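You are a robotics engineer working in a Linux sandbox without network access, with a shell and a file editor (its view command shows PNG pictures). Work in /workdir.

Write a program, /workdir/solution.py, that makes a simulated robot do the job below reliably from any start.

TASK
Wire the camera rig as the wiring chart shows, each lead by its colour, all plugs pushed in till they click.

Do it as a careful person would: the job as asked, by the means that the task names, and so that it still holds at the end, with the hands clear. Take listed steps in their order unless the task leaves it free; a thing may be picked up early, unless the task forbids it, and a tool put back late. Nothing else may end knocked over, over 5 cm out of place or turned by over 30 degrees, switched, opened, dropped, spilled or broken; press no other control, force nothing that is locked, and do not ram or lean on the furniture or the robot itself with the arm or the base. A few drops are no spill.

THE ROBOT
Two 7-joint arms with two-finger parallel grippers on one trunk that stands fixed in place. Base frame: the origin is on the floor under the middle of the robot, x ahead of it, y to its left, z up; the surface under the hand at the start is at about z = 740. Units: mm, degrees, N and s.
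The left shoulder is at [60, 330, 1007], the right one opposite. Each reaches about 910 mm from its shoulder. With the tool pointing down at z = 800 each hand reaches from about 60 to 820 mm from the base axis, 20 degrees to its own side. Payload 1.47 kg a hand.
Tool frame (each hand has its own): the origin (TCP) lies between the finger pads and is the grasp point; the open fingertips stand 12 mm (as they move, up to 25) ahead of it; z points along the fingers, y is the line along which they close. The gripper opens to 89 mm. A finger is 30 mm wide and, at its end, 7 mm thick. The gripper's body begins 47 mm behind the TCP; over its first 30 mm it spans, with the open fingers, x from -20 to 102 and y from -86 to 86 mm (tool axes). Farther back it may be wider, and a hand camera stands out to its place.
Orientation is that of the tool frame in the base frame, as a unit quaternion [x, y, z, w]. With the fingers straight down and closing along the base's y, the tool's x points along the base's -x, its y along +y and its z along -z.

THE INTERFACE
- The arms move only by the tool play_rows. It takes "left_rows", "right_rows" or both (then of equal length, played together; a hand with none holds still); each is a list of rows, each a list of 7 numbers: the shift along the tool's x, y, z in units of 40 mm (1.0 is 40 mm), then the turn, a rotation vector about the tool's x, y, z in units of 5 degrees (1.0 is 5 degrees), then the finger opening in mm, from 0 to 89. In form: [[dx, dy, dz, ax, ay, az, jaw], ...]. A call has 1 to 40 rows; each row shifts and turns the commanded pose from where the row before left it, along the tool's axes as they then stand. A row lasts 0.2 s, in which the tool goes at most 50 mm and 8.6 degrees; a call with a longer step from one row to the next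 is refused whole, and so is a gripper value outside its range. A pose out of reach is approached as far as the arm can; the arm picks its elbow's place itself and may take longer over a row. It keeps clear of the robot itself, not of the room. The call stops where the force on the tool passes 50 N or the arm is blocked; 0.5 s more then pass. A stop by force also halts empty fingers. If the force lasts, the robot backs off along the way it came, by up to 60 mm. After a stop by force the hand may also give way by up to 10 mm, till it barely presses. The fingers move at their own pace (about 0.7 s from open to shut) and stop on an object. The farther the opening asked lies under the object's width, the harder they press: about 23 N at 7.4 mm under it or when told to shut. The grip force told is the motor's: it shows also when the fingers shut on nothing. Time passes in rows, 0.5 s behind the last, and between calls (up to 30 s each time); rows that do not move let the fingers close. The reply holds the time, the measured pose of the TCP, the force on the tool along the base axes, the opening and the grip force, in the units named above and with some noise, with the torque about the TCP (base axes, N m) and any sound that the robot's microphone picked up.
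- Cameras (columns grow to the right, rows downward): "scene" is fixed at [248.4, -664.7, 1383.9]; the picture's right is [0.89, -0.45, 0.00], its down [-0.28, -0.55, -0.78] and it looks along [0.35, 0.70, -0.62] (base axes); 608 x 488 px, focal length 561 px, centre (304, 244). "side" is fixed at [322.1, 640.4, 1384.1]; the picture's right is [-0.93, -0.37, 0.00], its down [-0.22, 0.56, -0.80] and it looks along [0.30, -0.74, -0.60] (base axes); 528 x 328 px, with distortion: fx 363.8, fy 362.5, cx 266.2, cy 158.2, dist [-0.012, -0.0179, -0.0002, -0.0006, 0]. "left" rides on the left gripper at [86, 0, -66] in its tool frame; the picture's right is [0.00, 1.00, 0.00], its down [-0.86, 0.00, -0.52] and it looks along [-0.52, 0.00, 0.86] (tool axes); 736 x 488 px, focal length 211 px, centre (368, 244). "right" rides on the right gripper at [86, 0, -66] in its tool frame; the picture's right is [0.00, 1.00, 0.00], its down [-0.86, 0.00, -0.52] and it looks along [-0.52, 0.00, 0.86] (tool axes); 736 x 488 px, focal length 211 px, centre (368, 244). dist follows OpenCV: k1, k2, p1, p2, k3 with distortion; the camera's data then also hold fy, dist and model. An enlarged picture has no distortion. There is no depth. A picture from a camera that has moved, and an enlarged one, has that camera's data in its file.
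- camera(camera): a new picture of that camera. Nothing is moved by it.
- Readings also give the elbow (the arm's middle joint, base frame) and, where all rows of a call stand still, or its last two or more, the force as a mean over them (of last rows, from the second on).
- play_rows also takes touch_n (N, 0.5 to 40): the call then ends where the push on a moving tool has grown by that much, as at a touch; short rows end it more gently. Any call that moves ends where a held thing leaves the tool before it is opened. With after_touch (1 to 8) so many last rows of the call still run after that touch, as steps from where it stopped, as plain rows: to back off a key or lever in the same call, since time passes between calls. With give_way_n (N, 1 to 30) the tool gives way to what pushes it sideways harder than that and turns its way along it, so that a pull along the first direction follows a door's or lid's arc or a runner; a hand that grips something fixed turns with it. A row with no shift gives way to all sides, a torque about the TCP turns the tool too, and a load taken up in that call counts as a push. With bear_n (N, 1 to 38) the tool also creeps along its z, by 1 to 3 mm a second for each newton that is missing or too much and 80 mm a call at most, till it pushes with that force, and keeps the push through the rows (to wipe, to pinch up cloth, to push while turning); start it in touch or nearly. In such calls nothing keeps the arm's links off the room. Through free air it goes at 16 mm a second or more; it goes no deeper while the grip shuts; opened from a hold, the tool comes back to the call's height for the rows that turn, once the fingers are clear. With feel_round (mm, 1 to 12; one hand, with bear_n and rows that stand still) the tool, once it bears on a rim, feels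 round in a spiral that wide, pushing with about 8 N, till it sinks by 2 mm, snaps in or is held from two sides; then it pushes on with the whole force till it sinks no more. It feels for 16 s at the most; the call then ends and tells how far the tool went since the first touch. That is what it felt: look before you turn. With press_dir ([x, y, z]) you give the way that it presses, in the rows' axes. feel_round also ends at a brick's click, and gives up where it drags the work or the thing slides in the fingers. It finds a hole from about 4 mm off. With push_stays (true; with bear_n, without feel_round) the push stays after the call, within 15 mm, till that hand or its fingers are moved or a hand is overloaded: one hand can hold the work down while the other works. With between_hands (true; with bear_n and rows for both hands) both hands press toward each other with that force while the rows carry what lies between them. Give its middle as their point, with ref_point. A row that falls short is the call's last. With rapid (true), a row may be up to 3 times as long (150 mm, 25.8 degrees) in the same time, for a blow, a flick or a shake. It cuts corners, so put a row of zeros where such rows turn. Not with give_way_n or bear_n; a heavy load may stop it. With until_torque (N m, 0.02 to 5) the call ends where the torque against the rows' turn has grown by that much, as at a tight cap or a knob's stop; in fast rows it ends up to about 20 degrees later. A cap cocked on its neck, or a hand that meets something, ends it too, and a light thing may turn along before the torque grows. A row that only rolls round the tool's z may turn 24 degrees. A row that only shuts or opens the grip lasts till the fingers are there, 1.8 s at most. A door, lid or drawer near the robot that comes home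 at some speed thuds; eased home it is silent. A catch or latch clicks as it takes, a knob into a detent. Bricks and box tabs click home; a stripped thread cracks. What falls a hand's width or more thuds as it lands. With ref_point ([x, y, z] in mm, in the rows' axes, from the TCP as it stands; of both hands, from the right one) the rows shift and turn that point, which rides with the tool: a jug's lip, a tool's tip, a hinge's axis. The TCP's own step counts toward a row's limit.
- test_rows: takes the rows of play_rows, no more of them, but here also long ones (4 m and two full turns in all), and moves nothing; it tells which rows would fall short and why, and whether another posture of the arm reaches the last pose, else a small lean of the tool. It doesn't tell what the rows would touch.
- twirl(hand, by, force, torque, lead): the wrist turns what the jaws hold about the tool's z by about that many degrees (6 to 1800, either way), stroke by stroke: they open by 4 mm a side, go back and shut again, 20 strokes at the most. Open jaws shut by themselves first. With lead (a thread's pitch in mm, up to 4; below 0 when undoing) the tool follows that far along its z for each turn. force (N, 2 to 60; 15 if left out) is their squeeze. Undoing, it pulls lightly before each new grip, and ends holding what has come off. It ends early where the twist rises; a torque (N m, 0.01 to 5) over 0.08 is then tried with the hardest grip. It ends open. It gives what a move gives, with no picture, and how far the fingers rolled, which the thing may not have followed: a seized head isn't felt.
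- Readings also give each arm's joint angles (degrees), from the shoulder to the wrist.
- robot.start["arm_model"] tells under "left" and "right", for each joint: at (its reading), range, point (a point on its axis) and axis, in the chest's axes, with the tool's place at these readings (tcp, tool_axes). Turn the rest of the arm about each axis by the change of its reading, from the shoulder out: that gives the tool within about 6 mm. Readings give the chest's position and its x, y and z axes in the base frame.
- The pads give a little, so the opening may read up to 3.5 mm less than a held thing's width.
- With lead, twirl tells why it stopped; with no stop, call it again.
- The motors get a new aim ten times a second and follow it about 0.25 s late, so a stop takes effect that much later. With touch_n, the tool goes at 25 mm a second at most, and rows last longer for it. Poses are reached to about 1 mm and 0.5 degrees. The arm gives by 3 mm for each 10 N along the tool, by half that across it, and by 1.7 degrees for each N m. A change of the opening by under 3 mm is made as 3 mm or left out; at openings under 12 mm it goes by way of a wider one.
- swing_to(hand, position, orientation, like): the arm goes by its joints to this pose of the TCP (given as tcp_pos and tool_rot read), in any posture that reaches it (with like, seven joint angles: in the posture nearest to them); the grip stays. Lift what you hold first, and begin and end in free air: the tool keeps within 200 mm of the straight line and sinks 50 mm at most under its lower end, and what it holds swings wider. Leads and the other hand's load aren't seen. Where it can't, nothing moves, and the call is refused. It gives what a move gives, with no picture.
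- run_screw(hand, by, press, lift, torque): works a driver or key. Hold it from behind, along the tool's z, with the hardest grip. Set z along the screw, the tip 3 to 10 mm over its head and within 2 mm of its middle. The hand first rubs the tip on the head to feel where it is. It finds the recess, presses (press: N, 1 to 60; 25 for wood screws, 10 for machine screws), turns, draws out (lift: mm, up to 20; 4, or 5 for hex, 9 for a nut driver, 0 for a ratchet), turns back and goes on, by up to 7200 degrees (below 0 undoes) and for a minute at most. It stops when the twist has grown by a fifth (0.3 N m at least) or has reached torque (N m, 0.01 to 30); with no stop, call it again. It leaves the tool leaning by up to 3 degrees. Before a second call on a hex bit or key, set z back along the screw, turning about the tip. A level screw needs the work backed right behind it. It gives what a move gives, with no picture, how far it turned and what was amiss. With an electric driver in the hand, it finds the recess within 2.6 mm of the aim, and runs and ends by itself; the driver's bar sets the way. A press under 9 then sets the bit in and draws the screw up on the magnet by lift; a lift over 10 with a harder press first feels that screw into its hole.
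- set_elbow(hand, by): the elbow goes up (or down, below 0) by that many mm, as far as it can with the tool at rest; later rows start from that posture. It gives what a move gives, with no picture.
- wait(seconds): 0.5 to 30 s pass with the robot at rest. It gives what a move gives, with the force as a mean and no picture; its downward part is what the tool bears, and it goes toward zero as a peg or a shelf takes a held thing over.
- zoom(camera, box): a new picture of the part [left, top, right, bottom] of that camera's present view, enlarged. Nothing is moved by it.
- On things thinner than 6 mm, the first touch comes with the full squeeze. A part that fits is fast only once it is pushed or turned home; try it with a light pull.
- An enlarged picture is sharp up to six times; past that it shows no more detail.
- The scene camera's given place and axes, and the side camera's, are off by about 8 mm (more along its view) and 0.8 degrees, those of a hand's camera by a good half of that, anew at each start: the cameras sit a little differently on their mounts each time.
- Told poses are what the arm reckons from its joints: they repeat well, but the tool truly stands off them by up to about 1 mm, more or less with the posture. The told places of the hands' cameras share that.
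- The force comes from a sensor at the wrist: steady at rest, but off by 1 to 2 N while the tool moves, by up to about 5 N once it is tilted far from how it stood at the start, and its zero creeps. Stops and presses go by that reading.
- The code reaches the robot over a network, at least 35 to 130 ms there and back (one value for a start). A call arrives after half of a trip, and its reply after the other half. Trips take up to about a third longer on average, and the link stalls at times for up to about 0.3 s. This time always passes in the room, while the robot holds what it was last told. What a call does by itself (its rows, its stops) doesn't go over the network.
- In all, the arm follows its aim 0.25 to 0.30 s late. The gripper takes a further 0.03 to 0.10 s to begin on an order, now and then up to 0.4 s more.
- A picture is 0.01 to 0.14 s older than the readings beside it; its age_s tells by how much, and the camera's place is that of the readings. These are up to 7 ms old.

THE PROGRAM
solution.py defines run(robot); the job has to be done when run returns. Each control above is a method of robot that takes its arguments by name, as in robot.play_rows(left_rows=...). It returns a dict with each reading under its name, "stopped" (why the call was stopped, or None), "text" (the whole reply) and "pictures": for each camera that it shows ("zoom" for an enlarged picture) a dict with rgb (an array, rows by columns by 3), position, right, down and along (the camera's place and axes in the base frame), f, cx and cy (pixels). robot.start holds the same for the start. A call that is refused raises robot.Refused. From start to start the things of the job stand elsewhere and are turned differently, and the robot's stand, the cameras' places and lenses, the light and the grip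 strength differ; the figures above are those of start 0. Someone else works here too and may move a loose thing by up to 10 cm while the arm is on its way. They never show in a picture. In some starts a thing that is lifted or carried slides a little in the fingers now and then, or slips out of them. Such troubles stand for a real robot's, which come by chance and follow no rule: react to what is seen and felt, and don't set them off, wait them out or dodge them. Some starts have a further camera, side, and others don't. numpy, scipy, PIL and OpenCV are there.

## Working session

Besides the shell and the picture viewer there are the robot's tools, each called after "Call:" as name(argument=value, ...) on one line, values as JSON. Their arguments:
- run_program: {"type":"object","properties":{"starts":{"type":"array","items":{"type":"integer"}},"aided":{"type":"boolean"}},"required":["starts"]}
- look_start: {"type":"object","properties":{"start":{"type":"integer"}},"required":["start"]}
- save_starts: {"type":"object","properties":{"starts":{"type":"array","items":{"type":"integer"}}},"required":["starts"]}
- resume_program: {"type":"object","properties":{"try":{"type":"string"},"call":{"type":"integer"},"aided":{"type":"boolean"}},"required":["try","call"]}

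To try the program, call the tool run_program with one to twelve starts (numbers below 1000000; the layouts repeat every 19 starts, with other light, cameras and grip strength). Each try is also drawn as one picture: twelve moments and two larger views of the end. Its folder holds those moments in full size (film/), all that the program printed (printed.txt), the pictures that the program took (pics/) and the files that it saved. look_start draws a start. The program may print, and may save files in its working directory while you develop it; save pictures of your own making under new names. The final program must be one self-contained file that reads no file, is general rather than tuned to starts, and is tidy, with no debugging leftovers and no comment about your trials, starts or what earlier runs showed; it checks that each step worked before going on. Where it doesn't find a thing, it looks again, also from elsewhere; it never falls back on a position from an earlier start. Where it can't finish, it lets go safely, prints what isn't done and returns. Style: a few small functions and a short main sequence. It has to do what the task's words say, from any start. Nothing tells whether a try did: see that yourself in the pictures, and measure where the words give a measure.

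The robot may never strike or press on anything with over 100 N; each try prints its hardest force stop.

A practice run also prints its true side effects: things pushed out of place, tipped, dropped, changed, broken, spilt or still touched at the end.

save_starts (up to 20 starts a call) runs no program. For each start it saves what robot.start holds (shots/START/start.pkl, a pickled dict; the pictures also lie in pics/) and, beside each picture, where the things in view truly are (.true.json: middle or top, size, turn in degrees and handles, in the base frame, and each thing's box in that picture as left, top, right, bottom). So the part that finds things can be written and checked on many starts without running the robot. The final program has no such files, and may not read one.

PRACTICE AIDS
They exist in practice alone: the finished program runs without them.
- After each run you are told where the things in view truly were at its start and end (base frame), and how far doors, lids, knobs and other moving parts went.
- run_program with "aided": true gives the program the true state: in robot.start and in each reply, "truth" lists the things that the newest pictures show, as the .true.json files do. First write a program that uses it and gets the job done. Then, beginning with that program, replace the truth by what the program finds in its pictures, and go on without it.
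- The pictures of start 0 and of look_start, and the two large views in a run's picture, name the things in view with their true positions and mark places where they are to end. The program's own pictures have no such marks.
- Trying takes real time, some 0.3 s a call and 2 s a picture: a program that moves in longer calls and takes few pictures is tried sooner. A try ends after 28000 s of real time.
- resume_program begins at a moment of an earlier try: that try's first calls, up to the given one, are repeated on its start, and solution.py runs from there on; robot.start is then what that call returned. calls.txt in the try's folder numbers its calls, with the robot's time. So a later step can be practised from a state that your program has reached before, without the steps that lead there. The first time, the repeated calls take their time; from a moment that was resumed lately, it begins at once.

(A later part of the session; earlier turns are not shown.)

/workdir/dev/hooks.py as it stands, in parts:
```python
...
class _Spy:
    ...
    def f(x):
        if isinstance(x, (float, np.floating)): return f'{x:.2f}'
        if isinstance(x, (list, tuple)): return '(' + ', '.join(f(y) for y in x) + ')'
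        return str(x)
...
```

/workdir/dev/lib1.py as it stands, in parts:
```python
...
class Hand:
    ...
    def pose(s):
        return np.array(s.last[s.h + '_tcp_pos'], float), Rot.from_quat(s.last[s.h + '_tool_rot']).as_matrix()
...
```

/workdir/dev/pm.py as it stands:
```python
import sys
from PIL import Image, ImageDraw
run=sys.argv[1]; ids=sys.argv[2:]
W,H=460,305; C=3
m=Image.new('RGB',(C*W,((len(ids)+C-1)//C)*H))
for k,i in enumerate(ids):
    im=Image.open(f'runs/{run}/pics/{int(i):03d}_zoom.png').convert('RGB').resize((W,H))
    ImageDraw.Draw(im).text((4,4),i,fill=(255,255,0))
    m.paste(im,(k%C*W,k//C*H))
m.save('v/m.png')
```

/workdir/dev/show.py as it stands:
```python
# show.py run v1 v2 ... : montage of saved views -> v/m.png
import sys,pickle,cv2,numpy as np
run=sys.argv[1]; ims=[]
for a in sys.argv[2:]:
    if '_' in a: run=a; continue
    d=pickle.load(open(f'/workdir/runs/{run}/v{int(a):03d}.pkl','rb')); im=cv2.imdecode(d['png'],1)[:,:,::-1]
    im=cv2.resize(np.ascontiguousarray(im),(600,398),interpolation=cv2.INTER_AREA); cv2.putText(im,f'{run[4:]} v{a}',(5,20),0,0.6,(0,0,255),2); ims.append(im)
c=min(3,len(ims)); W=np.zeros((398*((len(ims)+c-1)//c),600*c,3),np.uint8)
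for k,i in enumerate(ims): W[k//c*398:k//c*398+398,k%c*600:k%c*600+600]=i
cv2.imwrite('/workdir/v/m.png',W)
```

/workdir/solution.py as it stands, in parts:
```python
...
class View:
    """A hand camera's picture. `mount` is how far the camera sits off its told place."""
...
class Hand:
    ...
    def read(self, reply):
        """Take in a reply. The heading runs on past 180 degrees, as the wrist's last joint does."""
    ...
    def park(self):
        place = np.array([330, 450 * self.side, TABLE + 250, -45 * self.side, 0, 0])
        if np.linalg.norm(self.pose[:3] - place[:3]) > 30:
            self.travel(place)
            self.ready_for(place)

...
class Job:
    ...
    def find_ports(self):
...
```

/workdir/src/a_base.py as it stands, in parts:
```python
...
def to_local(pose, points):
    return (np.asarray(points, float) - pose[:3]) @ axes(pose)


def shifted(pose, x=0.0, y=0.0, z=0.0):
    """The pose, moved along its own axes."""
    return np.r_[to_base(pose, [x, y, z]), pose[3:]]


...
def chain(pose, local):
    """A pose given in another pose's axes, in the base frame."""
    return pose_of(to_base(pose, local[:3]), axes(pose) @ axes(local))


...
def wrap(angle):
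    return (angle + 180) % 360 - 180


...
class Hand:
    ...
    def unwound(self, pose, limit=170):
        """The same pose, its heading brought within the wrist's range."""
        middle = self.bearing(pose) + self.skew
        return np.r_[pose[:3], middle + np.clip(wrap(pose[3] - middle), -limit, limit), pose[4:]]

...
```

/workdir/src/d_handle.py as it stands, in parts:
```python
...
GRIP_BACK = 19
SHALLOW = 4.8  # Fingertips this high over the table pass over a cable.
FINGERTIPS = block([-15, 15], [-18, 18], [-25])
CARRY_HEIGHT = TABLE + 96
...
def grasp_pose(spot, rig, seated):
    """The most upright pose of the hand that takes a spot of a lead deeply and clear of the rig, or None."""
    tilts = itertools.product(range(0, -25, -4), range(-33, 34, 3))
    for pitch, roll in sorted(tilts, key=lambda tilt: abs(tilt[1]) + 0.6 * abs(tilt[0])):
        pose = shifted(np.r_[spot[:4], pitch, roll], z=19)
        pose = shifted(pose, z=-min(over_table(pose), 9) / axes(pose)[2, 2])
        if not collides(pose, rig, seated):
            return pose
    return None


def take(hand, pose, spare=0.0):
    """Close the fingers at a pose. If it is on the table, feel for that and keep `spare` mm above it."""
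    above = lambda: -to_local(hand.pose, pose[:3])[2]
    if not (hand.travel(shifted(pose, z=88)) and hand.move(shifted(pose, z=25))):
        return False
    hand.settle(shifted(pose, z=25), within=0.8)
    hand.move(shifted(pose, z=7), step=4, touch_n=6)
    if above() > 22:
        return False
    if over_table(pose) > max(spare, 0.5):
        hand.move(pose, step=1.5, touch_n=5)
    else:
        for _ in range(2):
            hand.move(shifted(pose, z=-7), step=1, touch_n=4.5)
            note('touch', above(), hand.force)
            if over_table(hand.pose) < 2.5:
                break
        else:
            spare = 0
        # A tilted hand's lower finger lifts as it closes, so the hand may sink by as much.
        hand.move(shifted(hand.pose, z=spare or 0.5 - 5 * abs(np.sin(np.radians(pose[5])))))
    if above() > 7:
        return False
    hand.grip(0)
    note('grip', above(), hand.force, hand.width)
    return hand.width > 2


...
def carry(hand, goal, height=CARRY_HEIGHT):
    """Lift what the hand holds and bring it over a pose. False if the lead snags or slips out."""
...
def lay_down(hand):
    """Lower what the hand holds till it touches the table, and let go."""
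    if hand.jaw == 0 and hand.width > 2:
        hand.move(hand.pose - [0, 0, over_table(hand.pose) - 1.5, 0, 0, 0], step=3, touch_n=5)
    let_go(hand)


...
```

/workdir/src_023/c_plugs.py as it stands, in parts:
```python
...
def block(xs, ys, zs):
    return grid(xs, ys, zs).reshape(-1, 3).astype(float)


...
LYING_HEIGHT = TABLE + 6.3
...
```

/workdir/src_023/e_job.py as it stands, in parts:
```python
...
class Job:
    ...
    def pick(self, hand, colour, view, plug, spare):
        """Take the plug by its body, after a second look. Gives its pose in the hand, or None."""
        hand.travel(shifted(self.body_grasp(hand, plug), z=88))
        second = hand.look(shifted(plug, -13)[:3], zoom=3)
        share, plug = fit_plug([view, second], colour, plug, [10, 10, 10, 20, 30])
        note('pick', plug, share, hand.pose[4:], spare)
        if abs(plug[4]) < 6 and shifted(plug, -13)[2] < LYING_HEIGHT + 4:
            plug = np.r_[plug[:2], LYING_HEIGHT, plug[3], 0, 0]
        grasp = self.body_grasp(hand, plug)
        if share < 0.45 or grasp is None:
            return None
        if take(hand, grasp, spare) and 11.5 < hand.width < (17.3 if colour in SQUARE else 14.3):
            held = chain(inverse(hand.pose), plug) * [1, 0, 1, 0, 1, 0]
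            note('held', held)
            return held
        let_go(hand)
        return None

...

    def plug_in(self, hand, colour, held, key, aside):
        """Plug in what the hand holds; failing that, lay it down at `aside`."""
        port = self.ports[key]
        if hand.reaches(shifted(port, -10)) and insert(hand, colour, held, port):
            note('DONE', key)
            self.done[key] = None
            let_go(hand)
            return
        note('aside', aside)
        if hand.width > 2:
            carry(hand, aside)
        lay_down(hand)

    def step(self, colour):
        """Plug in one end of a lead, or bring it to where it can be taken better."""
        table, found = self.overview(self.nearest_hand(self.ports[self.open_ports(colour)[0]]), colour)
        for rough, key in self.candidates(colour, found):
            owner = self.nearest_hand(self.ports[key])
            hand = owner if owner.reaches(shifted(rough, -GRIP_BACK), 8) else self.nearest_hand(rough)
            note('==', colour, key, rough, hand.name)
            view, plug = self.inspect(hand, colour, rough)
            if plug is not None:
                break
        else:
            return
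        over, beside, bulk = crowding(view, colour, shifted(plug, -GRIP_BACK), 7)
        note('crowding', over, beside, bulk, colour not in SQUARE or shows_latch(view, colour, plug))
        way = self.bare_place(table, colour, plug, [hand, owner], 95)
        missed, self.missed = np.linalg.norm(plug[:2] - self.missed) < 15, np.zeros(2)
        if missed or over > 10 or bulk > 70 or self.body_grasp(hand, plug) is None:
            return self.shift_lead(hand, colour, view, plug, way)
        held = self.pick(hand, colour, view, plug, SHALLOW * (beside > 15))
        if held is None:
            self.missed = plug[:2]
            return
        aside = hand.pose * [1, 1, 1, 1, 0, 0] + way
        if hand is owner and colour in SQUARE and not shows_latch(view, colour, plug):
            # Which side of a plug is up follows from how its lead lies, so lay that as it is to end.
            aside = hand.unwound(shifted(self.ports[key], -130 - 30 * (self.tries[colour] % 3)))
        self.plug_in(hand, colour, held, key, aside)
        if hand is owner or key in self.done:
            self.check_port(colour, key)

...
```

```bash
cd /workdir && cat > dev/mk_resume2.py <<'E'
# mk_resume2.py run 'done keys' 'code' : like mk_resume, for a run that has no log (replays its survey pictures)
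import sys,glob,json,os,numpy as np
from PIL import Image
src=''.join(open(f).read() for f in sorted(glob.glob('/workdir/src/*.py')))
note=lambda *a: None
exec(src)
run_,done,code=sys.argv[1],eval(sys.argv[2]),sys.argv[3]
d='/workdir/runs/'+run_+'/pics/'
def load(f):
    p={k:(np.array(v) if isinstance(v,list) else v) for k,v in json.load(open(f[:-3]+'json')).items()}
    p['rgb']=np.array(Image.open(f).convert('RGB')); return p
files=iter(sorted([f for f in glob.glob(d+'*.png') if '/000_' not in f],key=lambda f:int(os.path.basename(f).split('_')[0])))
class R: start={'pictures':{n:load(d+f'000_{n}.png') for n in ('left','right')}}
Hand.read=Hand.travel=Hand.park=lambda *a,**k: None
Hand.look=lambda s,*a,**k: View(load(next(files)),s.mount,s.white)
job=Job(R); job.find_ports()
ports={k:v.tolist() for k,v in job.ports.items()}; mounts={h.name:(h.mount.tolist(),h.white.tolist()) for h in job.hands}
src+=f'''
def run(robot):
    robot.start['pictures'] = {{n: robot.camera(camera=n)['pictures'][n] for n in ('left', 'right')}}
    job = Job(robot)
    job.ports = {{k: np.array(v) for k, v in {ports!r}.items()}}
    job.done = dict.fromkeys({done!r}, 0.0)
    for h in job.hands: h.mount, h.white = (np.array(v) for v in {mounts!r}[h.name])
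    job.rig = np.array({job.rig.tolist()!r})
    {code}
    for h in job.hands: h.park()
'''
open('/workdir/solution.py','w').write(src+open('/workdir/dev/hooks.py').read())
for k,v in job.ports.items(): print(k,np.round(v,1))
E
python dev/mk_resume2.py 023_start209 'sum([WIRING["yellow"],WIRING["green"]],[])+[("SWITCH","LAN 3")]' 'job.step("blue"); job.step("blue")'
```

```text
('CAMERA A', 'SYNC') [699.4 293.5 789.8   0.    0.    0. ]
('TRIGGER', 'OUT 2') [699.4  90.5 789.7   0.    0.    0. ]
('CAMERA A', 'DATA') [699.4 257.5 789.8   0.    0.    0. ]
('TRIGGER', 'OUT 3') [699.5  50.5 789.7   0.    0.    0. ]
('SWITCH', 'LAN 1') [699.6 -37.5 790.3   0.    0.    0. ]
('SWITCH', 'LAN 3') [ 699.6 -113.5  790.3    0.     0.     0. ]
('CAMERA B', 'DATA') [ 699.6 -302.7  790.3    0.     0.     0. ]
('CAMERA B', 'SYNC') [ 699.6 -266.7  790.3    0.     0.     0. ]
```

Call:
resume_program(try="023_start209", call=471, aided=true)

```text
start 209: the program crashed; ended at 917 s after 38 calls; force stops 0; side effects: none; picture: runs/024_start209/film.png
truly, at the start (base frame, mm): yellow lead middle [428.0, 110.0, 743.0]; yellow plug middle [510.0, -38.0, 746.0], turned -145.0 degrees; yellow plug middle [537.0, 1.0, 746.0], turned -151.0 degrees; green lead middle [606.0, -342.0, 744.0]; green plug middle [622.0, -181.0, 746.0], turned -13.0 degrees; green plug middle [665.0, -192.0, 746.0], turned -13.0 degrees; orange lead middle [429.0, 230.0, 744.0]; orange plug middle [462.0, 65.0, 746.0], turned -157.0 degrees; orange plug middle [514.0, 97.0, 746.0], turned -158.0 degrees; blue lead middle [532.0, -351.0, 744.0]; blue plug middle [486.0, -194.0, 746.0], turned 9.0 degrees; blue plug middle [528.0, -193.0, 746.0], turned 3.0 degrees
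truly, at the end (base frame, mm): yellow lead middle [535.0, 194.0, 761.0]; yellow plug middle [688.0, 293.0, 790.0], turned -90.0 degrees; green lead middle [548.0, 112.0, 760.0]; green plug middle [687.0, 257.0, 790.0], turned -90.0 degrees; green plug middle [687.0, -38.0, 790.0], turned -90.0 degrees; orange lead middle [295.0, 184.0, 743.0]; orange plug middle [345.0, 7.0, 746.0], turned -153.0 degrees; orange plug middle [483.0, 175.0, 747.0], turned -95.0 degrees; blue lead middle [557.0, -204.0, 760.0]; blue plug middle [687.0, -113.0, 790.0], turned -91.0 degrees; blue plug middle [688.0, -303.0, 790.0], turned -90.0 degrees
Traceback (most recent call last):
  File "solution.py", line 1034, in run
    return _run(_Spy(robot))
  File "solution.py", line 981, in run
    job.step("blue"); job.step("blue")
                      ~~~~~~~~^^^^^^^^
  File "solution.py", line 868, in step
    table, found = self.overview(self.nearest_hand(self.ports[self.open_ports(colour)[0]]), colour)
                                                              ~~~~~~~~~~~~~~~~~~~~~~~^^^
IndexError: list index out of range
```

```bash
cd /workdir && cp final_023.py solution.py; cut -c1-230 runs/024_start209/log.txt; python dev/show.py 024_start209 1 2 3 4
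```

```text
  [v001] right call 5  q [58, -23, 4]
c5 overview blue ((0.87, [ 389.2  -77.9  746.3 -170.     0.     0. ]), (0.75, [508.2  34.  746.3 -40.    0.    0. ]), (0.69, [463.   79.2 746.3 130.    0.    0. ]), (0.67, [465.7 -55.7 746.3  20.    0.    0. ]))
c5 == blue (CAMERA B, DATA) [ 389.2  -77.9  746.3 -170.     0.     0. ] right
  [v002] right call 11 blue plug [398.0, -73.0, 749.0] hd -174.0 tilt 90 local [  89.4   -3.4 -108.6] q [47, 14, -16]
c11 inspect [ 385.3  -74.   747.8 -173.9    0.4  -31.8] 0.89 (0.89, 0.87, 0.40)
c11 crowding 0.00 101.85 3.60 True
  [v003] right call 15 blue plug [398.0, -73.0, 749.0] hd -174.0 tilt 90 local [   6.6    0.9 -104.1] q [50, 2, -13]
c15 pick [ 385.5  -74.1  749.7 -173.8    0.5  -31.4] 0.87 [-0.1 -0.2] 4.80
c20 touch 0.30 [-0.1 -0.3  0.4]
c22 grip 5.40 [-0.1  0.   0.6] 15.20
c22 held [ 19.6  -0.  -24.    0.   -0.2   0. ]
  [v004] right call 26 blue plug [661.0, -301.0, 813.0] hd 1.0 tilt 90 local [  6.3  -0.1 -23.1] q [34, 39, -39]
c26 in hand [ 17.6  -0.  -24.2   0.   -0.3  -4.1] 0.95
    call 31 t=907.2 right [676.6, -304.3, 813.4] F=[-1.0, -1.2, -0.9] heard=None stop=: the force on the tool changed by as much as was asked; the commanded pose now lies on the row's li
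c31 in? 0 0 [-4.5  0.1 -1.  -0.1  0.2 -0.1] [-1.  -1.2 -0.9]
    call 32 t=910.2 right [681.5, -304.3, 813.4] F=[-1.4, -1.1, -0.9] heard=snap stop=: the force on the tool changed by as much as was asked; the commanded pose now lies on the row's li
c32 push 20 True [-18.1  -1.6  23.1] [-1.4 -1.1 -0.9]
c32 DONE (CAMERA B, DATA)
  [v005] right call 38 blue plug [688.0, -303.0, 790.0] hd 0.0 tilt 90 local [ 80.3  -0.9 -93.5] q [40, 25, -43]
c38 check (CAMERA B, DATA) [ 0.5 -0.9 -0.  -0.2 -0.2  0.1]
```

View /workdir/v/m.png

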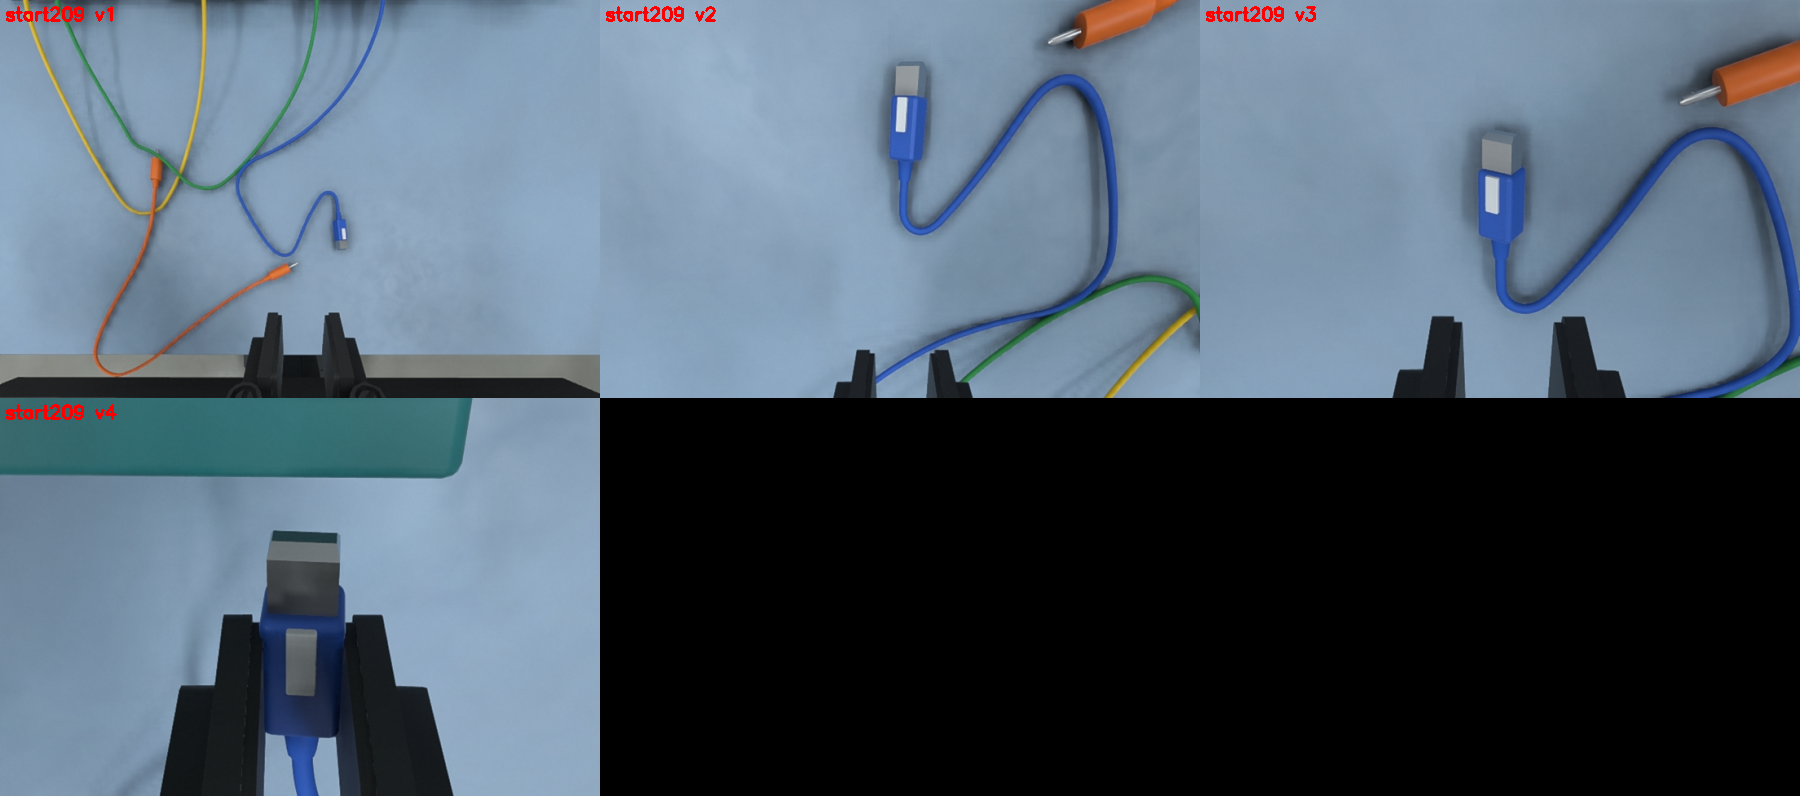

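```bash
cd /workdir && sed -n '484,499p' runs/023_start209/calls.txt | tr '\n' ';'; echo; sed -n '531,546p' runs/023_start209/calls.txt | tr '\n' ';'; cat > solution.py <<'E'
def run(robot):
    print({k: v for k, v in robot.start.items() if k.startswith('right_') and 'joint' not in k})
E
```

```text
484 872.2 s zoom;485 873.5 s play_rows;486 874.3 s play_rows;487 875.3 s play_rows;488 877.0 s play_rows;489 879.3 s play_rows;490 880.1 s play_rows;491 881.5 s play_rows;492 882.7 s play_rows;493 884.1 s play_rows;494 886.4 s play_rows;495 888.6 s play_rows;496 894.6 s play_rows;497 895.4 s play_rows;498 895.5 s zoom;499 898.7 s play_rows;
531 957.5 s zoom;532 958.8 s play_rows;533 959.6 s play_rows;534 960.7 s play_rows;535 962.3 s play_rows;536 964.8 s play_rows;537 965.6 s play_rows;538 967.0 s play_rows;539 968.2 s play_rows;540 969.6 s play_rows;541 971.9 s play_rows;542 974.1 s play_rows;543 980.1 s play_rows;544 980.9 s play_rows;545 981.0 s zoom;546 985.4 s play_rows;
```

Call:
resume_program(try="023_start209", call=491)

```text
start 209: the program ran to its end; ended at 882 s after 0 calls; force stops 0; side effects: rig blue lead b is still touched; picture: runs/025_start209/film.png
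truly, at the start (base frame, mm): yellow lead middle [428.0, 110.0, 743.0]; yellow plug middle [510.0, -38.0, 746.0], turned -145.0 degrees; yellow plug middle [537.0, 1.0, 746.0], turned -151.0 degrees; green lead middle [606.0, -342.0, 744.0]; green plug middle [622.0, -181.0, 746.0], turned -13.0 degrees; green plug middle [665.0, -192.0, 746.0], turned -13.0 degrees; orange lead middle [429.0, 230.0, 744.0]; orange plug middle [462.0, 65.0, 746.0], turned -157.0 degrees; orange plug middle [514.0, 97.0, 746.0], turned -158.0 degrees; blue lead middle [532.0, -351.0, 744.0]; blue plug middle [486.0, -194.0, 746.0], turned 9.0 degrees; blue plug middle [528.0, -193.0, 746.0], turned 3.0 degrees
truly, at the end (base frame, mm): yellow lead middle [535.0, 194.0, 761.0]; yellow plug middle [688.0, 90.0, 790.0], turned -90.0 degrees; yellow plug middle [688.0, 293.0, 790.0], turned -90.0 degrees; green lead middle [548.0, 112.0, 760.0]; green plug middle [687.0, 257.0, 790.0], turned -90.0 degrees; green plug middle [687.0, -38.0, 790.0], turned -90.0 degrees; orange lead middle [295.0, 184.0, 743.0]; orange plug middle [345.0, 7.0, 746.0], turned -153.0 degrees; orange plug middle [483.0, 175.0, 747.0], turned -95.0 degrees; blue lead middle [487.0, -21.0, 753.0]; blue plug middle [398.0, -73.0, 749.0], turned 96.0 degrees
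{'right_tcp_pos': [404.3, -72.5, 769.9], 'right_tool_rot': [-0.054, 0.999, -0.002, 0.003], 'right_ft_force': [-0.1, -0.6, -0.3], 'right_mean force': [-0.09, -0.5, -0.23], 'right_moment': [0.08, -0.04, -0.02], 'right_gripper_width': 18.6, 'right_gripper_force': 27.7, 'right_elbow': [145.1, -243.0, 1278.9]}
```

```bash
cd /workdir && cp final_023.py solution.py; python - <<'E'
import re,glob,numpy as np
arr=lambda s: np.array([float(x) for x in s.split()])
rolls=[]
for f in sorted(glob.glob('runs/02[12]_*/log.txt')+glob.glob('runs/01[34]_*/log.txt')):
    L=open(f).read().split('\n'); col=None
    for i,l in enumerate(L):
        m=re.match(r'c\d+ == (\w+) (.*?) \[(.*?)\] (\w+)',l)
        if m: col,key,hand=m[1],m[2],m[4]
        m=re.match(r'c(\d+) pick \[(.*?)\] (\S+)',l)
        if m:
            p=arr(m[2]); rest=[]
            for k in L[i+1:]:
                if re.match(r'c\d+ overview',k): break
                rest.append(k)
            rest='\n'.join(rest); g=re.search(r'grip \S+ \[.*?\] (\S+)',rest)
            sh=np.array([60,330 if hand=='left' else -330]); b=np.degrees(np.arctan2(*(p[:2]-sh)[::-1]))
            un=b+np.clip((p[3]-b+180)%360-180,-170,170)
            out='DONE' if 'DONE' in rest else 'aside' if 'aside' in rest else 'nopick'
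            if col in('green','blue'): rolls.append(p[5])
            if abs(p[5])>9 or abs(un)>160: print(f[5:-8],m[1],col,key,hand,p,m[3],'w',g and g[1],'turn',round(un),out)
print(len(rolls),np.percentile(np.abs(rolls),[50,80,90,95]))
E
```

```text
014_start57 372 blue (CAMERA B, DATA) right [ 2.951e+02 -1.186e+02  7.467e+02 -1.568e+02  3.000e-01  3.000e-01] 0.94 w 14.40 turn 203 DONE
014_start60 338 blue (CAMERA B, DATA) right [ 3.635e+02  1.237e+02  7.470e+02  1.615e+02  5.700e+00 -4.000e-01] 0.71 w None turn 162 nopick
014_start60 360 blue (CAMERA B, DATA) right [ 3.633e+02  1.226e+02  7.472e+02  1.636e+02  4.000e+00 -2.000e-01] 0.65 w None turn 164 nopick
014_start60 403 blue (CAMERA B, DATA) right [364.2 122.  743.5 164.8  13.8  -1.5] 0.74 w None turn 165 nopick
014_start60 454 blue (CAMERA B, DATA) right [424.6 165.2 749.4 148.    0.9 -23.3] 0.70 w 15.00 turn 148 DONE
014_start61 475 orange (CAMERA B, SYNC) right [ 332.1   92.5  746.8 -136.5    1.2   -0. ] 0.75 w 12.80 turn 224 DONE
014_start74 446 orange (CAMERA B, SYNC) right [ 3.174e+02  1.017e+02  7.455e+02 -1.233e+02  2.500e+00  2.000e-01] 0.75 w 12.90 turn 229 DONE
021_start79 468 blue (CAMERA B, DATA) right [3.694e+02 1.179e+02 7.471e+02 1.651e+02 9.000e-01 4.000e-01] 0.91 w 14.90 turn 165 DONE
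021_start79 503 blue (SWITCH, LAN 3) right [ 3.708e+02 -1.910e+01  7.472e+02 -1.697e+02  6.000e-01 -5.000e-01] 0.66 w 14.50 turn 190 aside
021_start79 597 blue (SWITCH, LAN 3) right [524.2   4.5 753.   63.8  -4.6  41. ] 0.49 w 19.10 turn 64 nopick
021_start79 646 blue (SWITCH, LAN 3) right [472.4  15.2 754.5  80.8  -6.8  39.5] 0.59 w 19.10 turn 81 nopick
021_start79 798 blue (SWITCH, LAN 3) right [507.4  -9.2 754.1  42.5   6.8  14.9] 0.50 w 14.90 turn 42 aside
021_start79 857 blue (SWITCH, LAN 3) right [ 4.775e+02 -8.170e+01  7.503e+02  8.920e+01  2.000e-01 -2.970e+01] 0.71 w 18.80 turn 89 nopick
021_start79 904 blue (SWITCH, LAN 3) right [445.9 -45.  750.1  85.5   1.2 -31.9] 0.51 w 19.10 turn 85 nopick
021_start79 952 blue (SWITCH, LAN 3) right [443.  -65.7 748.8  67.5   3.5  21.6] 0.70 w 18.80 turn 68 nopick
021_start79 1030 blue (SWITCH, LAN 3) right [426.5 -50.8 749.   71.    2.8  25.5] 0.61 w 19.10 turn 71 nopick
021_start79 1077 blue (SWITCH, LAN 3) right [445.7 -56.9 748.5  54.4   3.1  16.4] 0.68 w 13.20 turn 54 aside
021_start79 1193 blue (SWITCH, LAN 3) right [ 5.025e+02 -6.700e+01  7.503e+02  4.970e+01  2.000e-01 -2.970e+01] 0.52 w 19.10 turn 50 nopick
021_start93 486 orange (CAMERA B, SYNC) right [ 3.198e+02  1.037e+02  7.455e+02 -1.229e+02  7.000e-01 -0.000e+00] 0.74 w 12.80 turn 229 DONE
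022_start106 462 orange (TRIGGER, OUT 3) left [ 384.8 -177.8  745.7  125.5    3.     0. ] 0.74 w 12.80 turn -227 aside
022_start106 495 orange (TRIGGER, OUT 3) left [ 341.  -203.1  746.   127.5    2.3   -0. ] 0.67 w 12.80 turn -232 DONE
022_start95 412 blue (CAMERA B, DATA) right [ 3.213e+02 -1.166e+02  7.473e+02 -1.453e+02  2.000e-01  2.000e-01] 0.93 w 14.80 turn 209 DONE
022_start98 344 green (CAMERA A, DATA) left [ 5.848e+02 -4.840e+01  7.491e+02  4.110e+01 -5.000e-01  3.010e+01] 0.86 w 15.10 turn 41 DONE
022_start99 490 orange (CAMERA B, SYNC) right [ 390.6  155.   746.7 -126.4    1.8    0. ] 0.72 w 12.80 turn 226 DONE
229 [0.6  1.1  1.68 5.32]
```

```bash
cd /workdir && python dev/pm.py 023_start209 164 189 199 225 326 336 370 376 408
```

```text
(no output)
```

View /workdir/v/m.png

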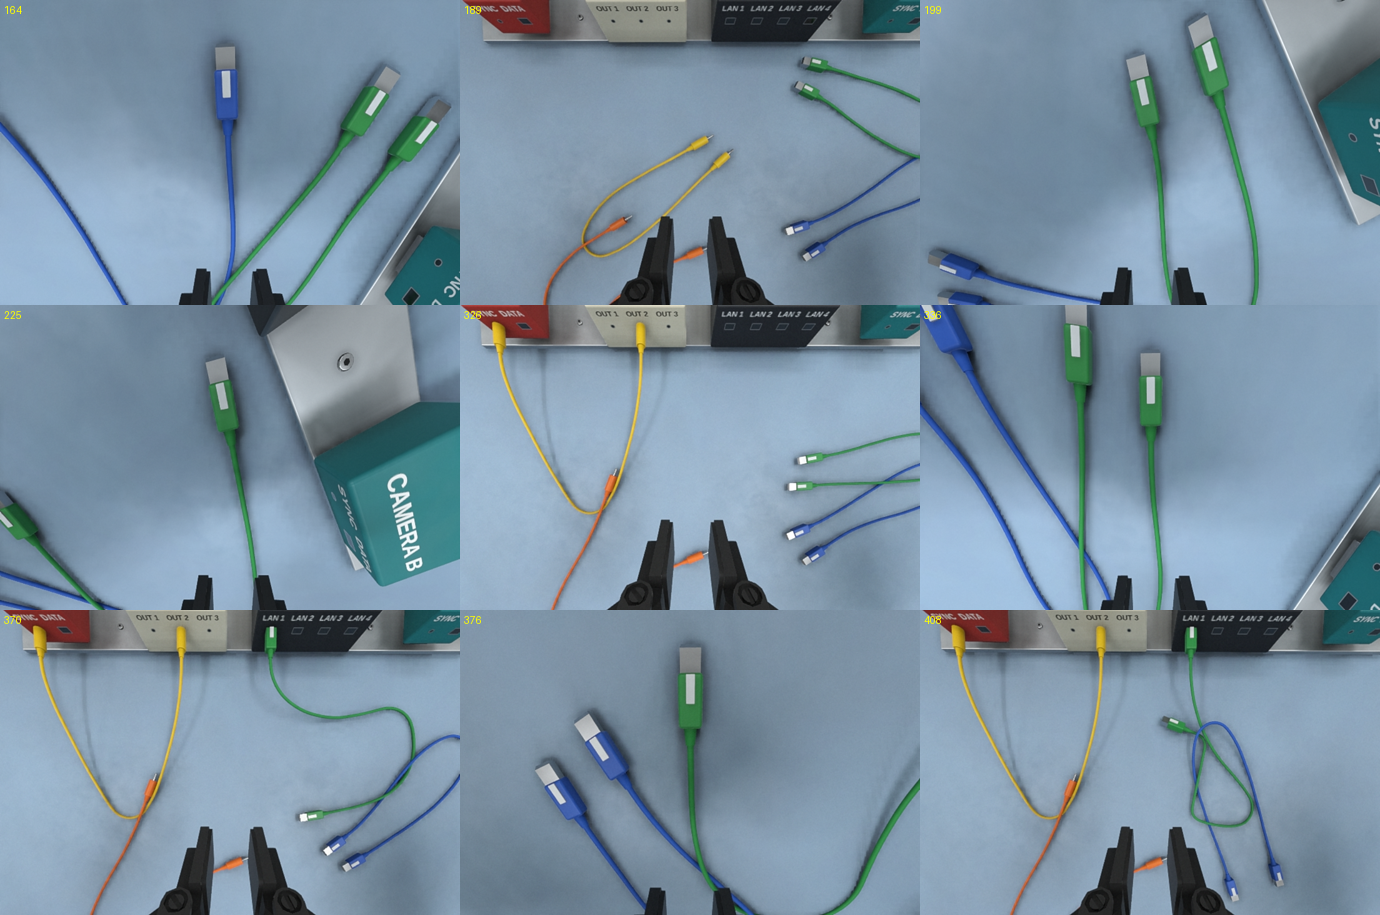

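```bash
cd /workdir && python - <<'E'
def sub(p,old,new):
    s=open(p).read(); assert s.count(old)==1,(p,old); open(p,'w').write(s.replace(old,new))
sub('src/d_handle.py','''    """The most upright pose of the hand that takes a spot of a lead deeply and clear of the rig, or None."""
    tilts = itertools.product(range(0, -25, -4), range(-33, 34, 3))
    for pitch, roll in sorted(tilts, key=lambda tilt: abs(tilt[1]) + 0.6 * abs(tilt[0])):
''','''    """The hand's pose that takes a spot of a lead most squarely, deeply and clear of the rig, or None."""
    lean = np.clip(spot[5], -24, 24) * (abs(spot[5]) > ROLLED)
    tilts = itertools.product(range(0, -25, -4), range(-33, 34, 3))
    for pitch, roll in sorted(tilts, key=lambda tilt: abs(tilt[1] - lean) + 0.6 * abs(tilt[0])):
''')
sub('src/d_handle.py','''FINGERTIPS = block(''','''ROLLED = 12  # Upright fingers would pinch a square plug that is rolled farther across its corners.
FINGERTIPS = block(''')
sub('src/d_handle.py','''    above = lambda: -to_local(hand.pose, pose[:3])[2]
''','''    above = lambda: -to_local(hand.pose, pose[:3])[2]
    spare *= abs(pose[5]) < ROLLED
''')
sub('src/e_job.py','''        if abs(plug[4]) < 6 and shifted(plug, -13)[2] < LYING_HEIGHT + 4:
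''','''        if abs(plug[4]) < 6 and abs(plug[5]) < ROLLED and shifted(plug, -13)[2] < LYING_HEIGHT + 4:
''')
sub('src/e_job.py','''    def plug_in(self, hand, colour, held, key, aside):
''','''    def turn_round(self, hand, plug, way, spare):
        """Take a plug with the hand the other way round, move it that way and turn it partly toward the rig."""
        grasp = self.grasp(hand, chain(plug, np.r_[-GRIP_BACK, 0, 0, 180, 0, 0]))
        note('turn round', grasp, way, spare)
        if grasp is not None and take(hand, grasp, spare):
            carry(hand, grasp + way + [0, 0, 0, 75 * np.sign(wrap(self.rig[3] - plug[3])), 0, 0], hand.pose[2] + 40)
        lay_down(hand)

    def plug_in(self, hand, colour, held, key, aside):
''')
sub('src/e_job.py','''        held = self.pick(hand, colour, view, plug, SHALLOW * (beside > 15))
''','''        spare = SHALLOW * (beside > 15)
        # The wrist's range would make it turn such a plug the long way round, which twists the lead.
        if abs(hand.unwound(plug)[3] - self.rig[3]) > 180 and self.tries[colour] < 4:
            return self.turn_round(hand, plug, way, spare)
        held = self.pick(hand, colour, view, plug, spare)
''')
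E
python - <<'E'
import re,glob,numpy as np
r=[]
for f in sorted(glob.glob('/workdir/runs/02[12]_*/log.txt')):
    if 'start79' in f: continue
    col=None
    for l in open(f):
        m=re.match(r'c\d+ == (\w+) ',l)
        if m: col=m[1].lower()
        m=re.match(r'c(\d+) inspect \[(.*?)\] (\S+)',l)
        if m and col in('green','blue'):
            p=[float(x) for x in m[2].split()]; r.append(p[5])
            if abs(p[5])>8: print(f[14:-8],l.strip()[:120])
print(len(r),np.percentile(np.abs(r),[50,90,95,99]))
E
python dev/mk_resume2.py 023_start209 'sum([WIRING["yellow"],WIRING["green"]],[])+[("SWITCH","LAN 3")]' 'job.wire("blue")' >/dev/null
```

```text
022_start98 c340 inspect [584.8 -48.5 747.7  41.    0.7  30.2] 0.85 (0.84, 0.85, 0.57)
190 [0.4   0.9   1.1   2.011]
```

```bash
cd /workdir && python dev/mk_resume2.py 023_start209 'sum([WIRING["yellow"],WIRING["green"]],[])+[("SWITCH","LAN 3")]' 'job.tries["blue"] = 4; job.wire("blue")' >/dev/null; tail -n +1 solution.py | grep -n 'job.tries'
```

```text
996:    job.tries["blue"] = 4; job.wire("blue")
```

Call:
resume_program(try="023_start209", call=471, aided=true)

```text
start 209: the program ran to its end; ended at 921 s after 39 calls; force stops 0; side effects: none; picture: runs/026_start209/film.png
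truly, at the start (base frame, mm): yellow lead middle [428.0, 110.0, 743.0]; yellow plug middle [510.0, -38.0, 746.0], turned -145.0 degrees; yellow plug middle [537.0, 1.0, 746.0], turned -151.0 degrees; green lead middle [606.0, -342.0, 744.0]; green plug middle [622.0, -181.0, 746.0], turned -13.0 degrees; green plug middle [665.0, -192.0, 746.0], turned -13.0 degrees; orange lead middle [429.0, 230.0, 744.0]; orange plug middle [462.0, 65.0, 746.0], turned -157.0 degrees; orange plug middle [514.0, 97.0, 746.0], turned -158.0 degrees; blue lead middle [532.0, -351.0, 744.0]; blue plug middle [486.0, -194.0, 746.0], turned 9.0 degrees; blue plug middle [528.0, -193.0, 746.0], turned 3.0 degrees
truly, at the end (base frame, mm): yellow lead middle [535.0, 194.0, 761.0]; yellow plug middle [688.0, 90.0, 790.0], turned -90.0 degrees; yellow plug middle [688.0, 293.0, 790.0], turned -90.0 degrees; green lead middle [548.0, 112.0, 760.0]; green plug middle [687.0, 257.0, 790.0], turned -90.0 degrees; green plug middle [687.0, -38.0, 790.0], turned -90.0 degrees; orange lead middle [295.0, 184.0, 743.0]; orange plug middle [345.0, 7.0, 746.0], turned -153.0 degrees; orange plug middle [483.0, 175.0, 747.0], turned -95.0 degrees; blue lead middle [557.0, -204.0, 760.0]; blue plug middle [688.0, -303.0, 790.0], turned -90.0 degrees
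```

```bash
cd /workdir; cut -c1-200 runs/026_start209/log.txt
```

```text
  [v001] right call 5  q [43, -28, -15]
c5 overview blue ((1.28, [ 387.7  -74.9  746.3 -170.     0.     0. ]), (0.71, [508.2  34.  746.3 -40.    0.    0. ]), (0.64, [465.7 -54.2 746.3  20.    0.    0. ]), (0.63, [463.   79.2 746.3 130.    0
c5 == blue (CAMERA B, DATA) [ 387.7  -74.9  746.3 -170.     0.     0. ] right
  [v002] right call 11 blue plug [398.0, -73.0, 749.0] hd -174.0 tilt 90 local [  88.7    0.5 -108.8] q [45, 14, -13]
c11 inspect [ 385.6  -74.4  748.1 -173.8    0.1  -31.8] 0.86 (0.86, 0.86, 0.56)
c11 crowding 0.00 105.40 3.80 True
  [v003] right call 15 blue plug [398.0, -73.0, 749.0] hd -174.0 tilt 90 local [   6.4   -1.2 -111. ] q [-73, 41, 92]
c15 pick [385.6 -74.3 749.7 186.    0.5 -27.5] 0.75 [  0.  -23.8] 4.80
c20 touch -0.69 [ 0.5 -0.6  0.6]
c22 grip -1.76 [-0.3 -0.6  0.9] 14.40
c22 held [ 19.1   0.  -20.7   0.    0.7  -0. ]
  [v004] right call 26 blue plug [661.0, -302.0, 813.0] hd 0.0 tilt 91 local [  6.7   0.8 -22.2] q [-17, 34, 24]
c26 in hand [ 17.9  -0.  -22.4   0.    0.   -1.1] 0.96
    call 29 t=904.3 right [676.1, -303.1, 811.7] F=[-0.6, -1.1, -0.8] heard=None stop=: the force on the tool changed by as much as was asked; the commanded pose now lies on the row's li
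c29 in? 0 0 [-5.  -0.  -0.1 -0.1  0.  -0.2] [-0.6 -1.1 -0.8]
    call 30 t=907.4 right [681.7, -303.0, 812.0] F=[-3.1, -1.4, 0.6] heard=snap stop=: the force on the tool changed by as much as was asked; the commanded pose now lies on the row's li
c30 push 20 True [-17.9  -0.3  21.7] [-3.1 -1.4  0.6]
c30 DONE (CAMERA B, DATA)
  [v005] right call 36 blue plug [688.0, -303.0, 790.0] hd 0.0 tilt 90 local [ 79.5   0.4 -94.1] q [-20, 21, 26]
c36 check (CAMERA B, DATA) [ 0.7 -0.6  0.  -0.  -0.2  0.1]
```

```bash
cd /workdir && python dev/mk_resume2.py 023_start209 'sum([WIRING["yellow"],WIRING["green"]],[])+[("SWITCH","LAN 3")]' 'job.wire("blue"); job.wire("orange"); job.check_ports(); print(job.missing())' >/dev/null
```

```text
(no output)
```

Call:
resume_program(try="023_start209", call=437, aided=true)

```text
start 209: the program ran to its end; ended at 1096 s after 190 calls; force stops 0; side effects: none; picture: runs/027_start209/film.png
truly, at the start (base frame, mm): yellow lead middle [428.0, 110.0, 743.0]; yellow plug middle [510.0, -38.0, 746.0], turned -145.0 degrees; yellow plug middle [537.0, 1.0, 746.0], turned -151.0 degrees; green lead middle [606.0, -342.0, 744.0]; green plug middle [622.0, -181.0, 746.0], turned -13.0 degrees; green plug middle [665.0, -192.0, 746.0], turned -13.0 degrees; orange lead middle [429.0, 230.0, 744.0]; orange plug middle [462.0, 65.0, 746.0], turned -157.0 degrees; orange plug middle [514.0, 97.0, 746.0], turned -158.0 degrees; blue lead middle [532.0, -351.0, 744.0]; blue plug middle [486.0, -194.0, 746.0], turned 9.0 degrees; blue plug middle [528.0, -193.0, 746.0], turned 3.0 degrees
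truly, at the end (base frame, mm): yellow lead middle [536.0, 189.0, 761.0]; yellow plug middle [688.0, 293.0, 790.0], turned -90.0 degrees; green lead middle [548.0, 99.0, 762.0]; green plug middle [687.0, 257.0, 790.0], turned -90.0 degrees; green plug middle [687.0, -37.0, 790.0], turned -91.0 degrees; orange lead middle [550.0, -102.0, 762.0]; orange plug middle [688.0, -267.0, 790.0], turned -90.0 degrees; orange plug middle [688.0, 50.0, 790.0], turned -90.0 degrees; blue lead middle [535.0, -203.0, 761.0]; blue plug middle [687.0, -113.0, 790.0], turned -91.0 degrees; blue plug middle [688.0, -303.0, 790.0], turned -90.0 degrees
[]
```

```bash
cd /workdir; grep -vE 'heard=None|overview' runs/027_start209/log.txt | cut -c1-170
```

```text
  [v001] right call 5  q [16, -33, 43]
c5 == blue (CAMERA B, DATA) [ 351.8   34.   746.3 -140.     0.     0. ] right
  [v002] right call 11 blue plug [361.0, 42.0, 746.0] hd -139.0 tilt 90 local [  86.7    0.  -112.1] q [52, 23, -6]
c11 inspect [ 351.9   34.1  745.2 -139.3    4.6    0.4] 0.89 (0.89, 0.88, 0.69)
c11 crowding 0.00 0.00 0.00 True
c11 turn round [366.3  46.4 765.   40.7   0.    0. ] [ 41.7 -24.4   0.    0.    0.    0. ] 0.00
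c16 touch 0.20 [-0.3 -0.2  0.3]
c18 grip 0.20 [-0.2 -0.3  0. ] 14.80
  [v003] right call 28  q [44, -25, 17]
c28 == blue (CAMERA B, DATA) [ 333.8  -48.5  746.3 -140.     0.     0. ] right
  [v004] right call 34 blue plug [343.0, -40.0, 746.0] hd -144.0 tilt 90 local [  86.7   -0.3 -112.4] q [53, 10, -13]
c34 inspect [ 333.1  -47.1  745.4 -144.6    4.5    0.2] 0.89 (0.89, 0.89, 0.49)
c34 crowding 0.00 0.00 0.00 True
c34 turn round [348.5 -36.1 765.   35.4   0.    0. ] [ 27.5 -37.9   0.    0.    0.    0. ] 0.00
c39 touch 0.30 [-0.4 -0.4  0. ]
c41 grip 0.40 [-0.6  0.   0.1] 14.80
  [v005] right call 51  q [32, -53, 35]
c51 == blue (CAMERA B, DATA) [ 365.2 -109.7  746.3 -110.     0.     0. ] right
  [v006] right call 57 blue plug [367.0, -98.0, 746.0] hd -114.0 tilt 90 local [  88.5   -2.8 -112.7] q [42, 7, 0]
c57 inspect [ 361.5 -109.3  746.1 -114.5    0.3    0.4] 0.88 (0.88, 0.88, 0.51)
c57 crowding 0.00 0.00 0.00 True
  [v007] right call 61 blue plug [367.0, -98.0, 746.0] hd -114.0 tilt 90 local [   6.8    0.1 -107.1] q [39, -4, -1]
c61 pick [ 361.5 -109.2  746.8 -114.5   -0.1    0.2] 0.89 [0.1 0.2] 0.00
c66 touch 0.20 [-0.1 -0.6  0.4]
c68 grip 0.20 [ 0.  -0.5 -0.1] 14.80
c68 held [ 19.2  -0.  -19.   -0.    0.2  -0. ]
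  [v008] right call 72 blue plug [660.0, -304.0, 816.0] hd 0.0 tilt 92 local [  6.1  -0.3 -19.1] q [4, 31, -2]
c72 in hand [ 17.8  -0.  -19.8  -0.   -1.7   0.1] 0.97
c75 in? 0 0 [-5.  -0.5 -0.5  0.3  0.4  0.2] [-0.4 -0.8 -0.3]
    call 76 t=911.0 right [681.9, -302.8, 809.3] F=[-1.3, -1.3, -0.7] heard=snap stop=: the force on the tool changed by as much as was asked; the commanded pose now lies
c76 push 20 True [-17.7  -0.1  19. ] [-1.3 -1.3 -0.7]
c76 DONE (CAMERA B, DATA)
  [v009] right call 82 blue plug [688.0, -303.0, 790.0] hd 0.0 tilt 90 local [ 80.3  -0.3 -93.3] q [4, 19, -2]
c82 check (CAMERA B, DATA) [ 0.7 -0.8  0.  -0.3 -0.2 -0.2]
  [v010] left call 88  q [-13, -65, 64]
c88 == orange (TRIGGER, OUT 3) [499.3 172.6 746.3 -10.    0.    0. ] left
  [v011] left call 94 orange plug [483.0, 175.0, 747.0] hd -5.0 tilt 89 local [  82.3   -0.4 -111.5] q [33, -9, -11]
c94 inspect [494.8 174.9 746.   -5.4   1.6   0. ] 0.76 (0.76, 0.66, 0.53)
c94 crowding 0.00 38.77 0.00 True
  [v012] left call 98 orange plug [483.0, 175.0, 747.0] hd -5.0 tilt 89 local [   7.3   -1.  -105.7] q [32, 4, -12]
c98 pick [494.8 174.8 746.   -5.3   1.8  -0. ] 0.74 [-0.2  0. ] 4.80
c103 touch 4.30 [0.3 0.1 2.6]
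c104 touch 4.30 [0.2 0.  2.6]
c106 grip 4.60 [0.3 0.4 1.3] 12.90
c106 held [ 18.5  -0.  -23.2  -0.   -0.2   0. ]
  [v013] left call 110 orange plug [661.0, 50.0, 815.0] hd 3.0 tilt 82 local [  6.9  -0.6 -21.8] q [30, 44, -7]
c110 in hand [ 18.8   0.  -24.   -0.    8.7  -0. ] 0.98
c116 in? 0 0 [-3.7 -0.3 -0.6 -0.1  0.4  0.2] [ 1.2 -0.1 -0.7]
    call 117 t=976.9 left [678.4, 50.2, 810.0] F=[-0.2, 0.5, -0.3] heard=snap stop= the force on the tool changed by as much as was asked; the commanded pose now lies on 
c117 push 20 True [-21.1  -0.3  20.3] [-0.2  0.5 -0.3]
c117 DONE (TRIGGER, OUT 3)
  [v014] left call 123 orange plug [688.0, 50.0, 790.0] hd 0.0 tilt 90 local [ 79.6  -0.8 -93.1] q [32, 32, -7]
c123 check (TRIGGER, OUT 3) [ 0.6  1.1 -0.   0.  -0.   0. ]
  [v015] right call 129  q [-13, -64, 65]
c129 == orange (CAMERA B, SYNC) [ 335.2  -21.2  746.3 -110.     0.     0. ] right
  [v016] right call 135 orange plug [338.0, -10.0, 747.0] hd -106.0 tilt 90 local [  87.5   -1.7 -111.9] q [34, 15, 20]
c135 inspect [ 334.6  -21.9  745.3 -106.5    1.7    0. ] 0.71 (0.71, 0.69, 0.44)
c135 crowding 0.00 0.00 0.00 True
  [v017] right call 139 orange plug [338.0, -10.0, 747.0] hd -106.0 tilt 90 local [   7.5    0.3 -106.5] q [30, 2, 19]
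c139 pick [ 334.7  -21.8  745.4 -106.5    2.3    0. ] 0.71 [0.  0.2] 0.00
c144 touch 0.40 [-0.4 -0.7  0.3]
c146 grip 0.40 [-0.3 -0.5  0.1] 12.90
c146 held [ 18.2   0.  -19.2   0.    0.2   0. ]
  [v018] right call 150 orange plug [662.0, -266.0, 816.0] hd 0.0 tilt 90 local [  5.8   0.  -19.5] q [-4, 33, 12]
c150 in hand [ 18.5  -0.  -19.5  -0.    0.5   0. ] 0.98
c153 in? 0 0 [-4.2 -0.2 -0.4 -0.1  0.5 -0.2] [ 0.4 -0.4 -0.3]
    call 154 t=1048.0 right [682.0, -266.7, 808.7] F=[-1.3, -0.6, -0.8] heard=snap stop=: the force on the tool changed by as much as was asked; the commanded pose now li
c154 push 20 True [-17.6  -0.   18.4] [-1.3 -0.6 -0.8]
c154 DONE (CAMERA B, SYNC)
  [v019] right call 160 orange plug [688.0, -267.0, 790.0] hd 0.0 tilt 90 local [ 79.6  -0.4 -94.3] q [-5, 20, 13]
c160 check (CAMERA B, SYNC) [ 0.5 -0.9  0.  -0.2 -0.2 -0. ]
  [v020] right call 163 blue plug [688.0, -303.0, 790.0] hd 0.0 tilt 90 local [ 80.3  -0.7 -94. ] q [-8, 20, 12]
c163 check (CAMERA B, DATA) [ 0.8 -0.7 -0.  -0.2 -0.   0.1]
  [v021] right call 166 orange plug [688.0, -267.0, 790.0] hd 0.0 tilt 90 local [ 79.8   0.8 -94. ] q [-5, 20, 13]
c166 check (CAMERA B, SYNC) [ 0.5 -0.9  0.  -0.2  0.   0. ]
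  [v022] right call 169 blue plug [687.0, -113.0, 790.0] hd -1.0 tilt 90 local [ 78.3   0.4 -92.9] q [8, 28, 15]
c169 check (SWITCH, LAN 3) [-0.3 -0.8 -0.1 -0.8  0.  -0.3]
  [v023] right call 172 green plug [687.0, -37.0, 790.0] hd -1.0 tilt 91 local [ 79.4   1.2 -94.2] q [16, 34, 16]
c172 check (SWITCH, LAN 1) [-0.3 -0.7 -0.1 -0.8 -0.  -0.4]
  [v024] left call 178 orange plug [688.0, 50.0, 790.0] hd 0.0 tilt 90 local [ 80.1  -0.5 -94.2] q [6, 35, 26]
c178 check (TRIGGER, OUT 3) [ 0.7  0.9 -0.1  0.1  0.2  0. ]
  [v025] left call 181 yellow plug [688.0, 90.0, 790.0] hd 0.0 tilt 90 local [ 79.8  -0.6 -93.5] q [1, 31, 28]
c181 check (TRIGGER, OUT 2) [ 0.7  1.1 -0.1 -0.1  0.2  0. ]
  [v026] left call 184 green plug [687.0, 257.0, 790.0] hd 0.0 tilt 90 local [ 79.9  -0.5 -94.6] q [-14, 22, 25]
c184 check (CAMERA A, DATA) [ 0.3  0.9 -0.   0.3 -0.  -1.3]
  [v027] left call 187 yellow plug [688.0, 293.0, 790.0] hd 0.0 tilt 90 local [ 79.5  -0.9 -93.5] q [-17, 21, 23]
c187 check (CAMERA A, SYNC) [ 0.4  1.1 -0.   0.1 -0.   0. ]
```

```bash
cd /workdir && python dev/show.py 027_start209 1 3 5
```

```text
(no output)
```

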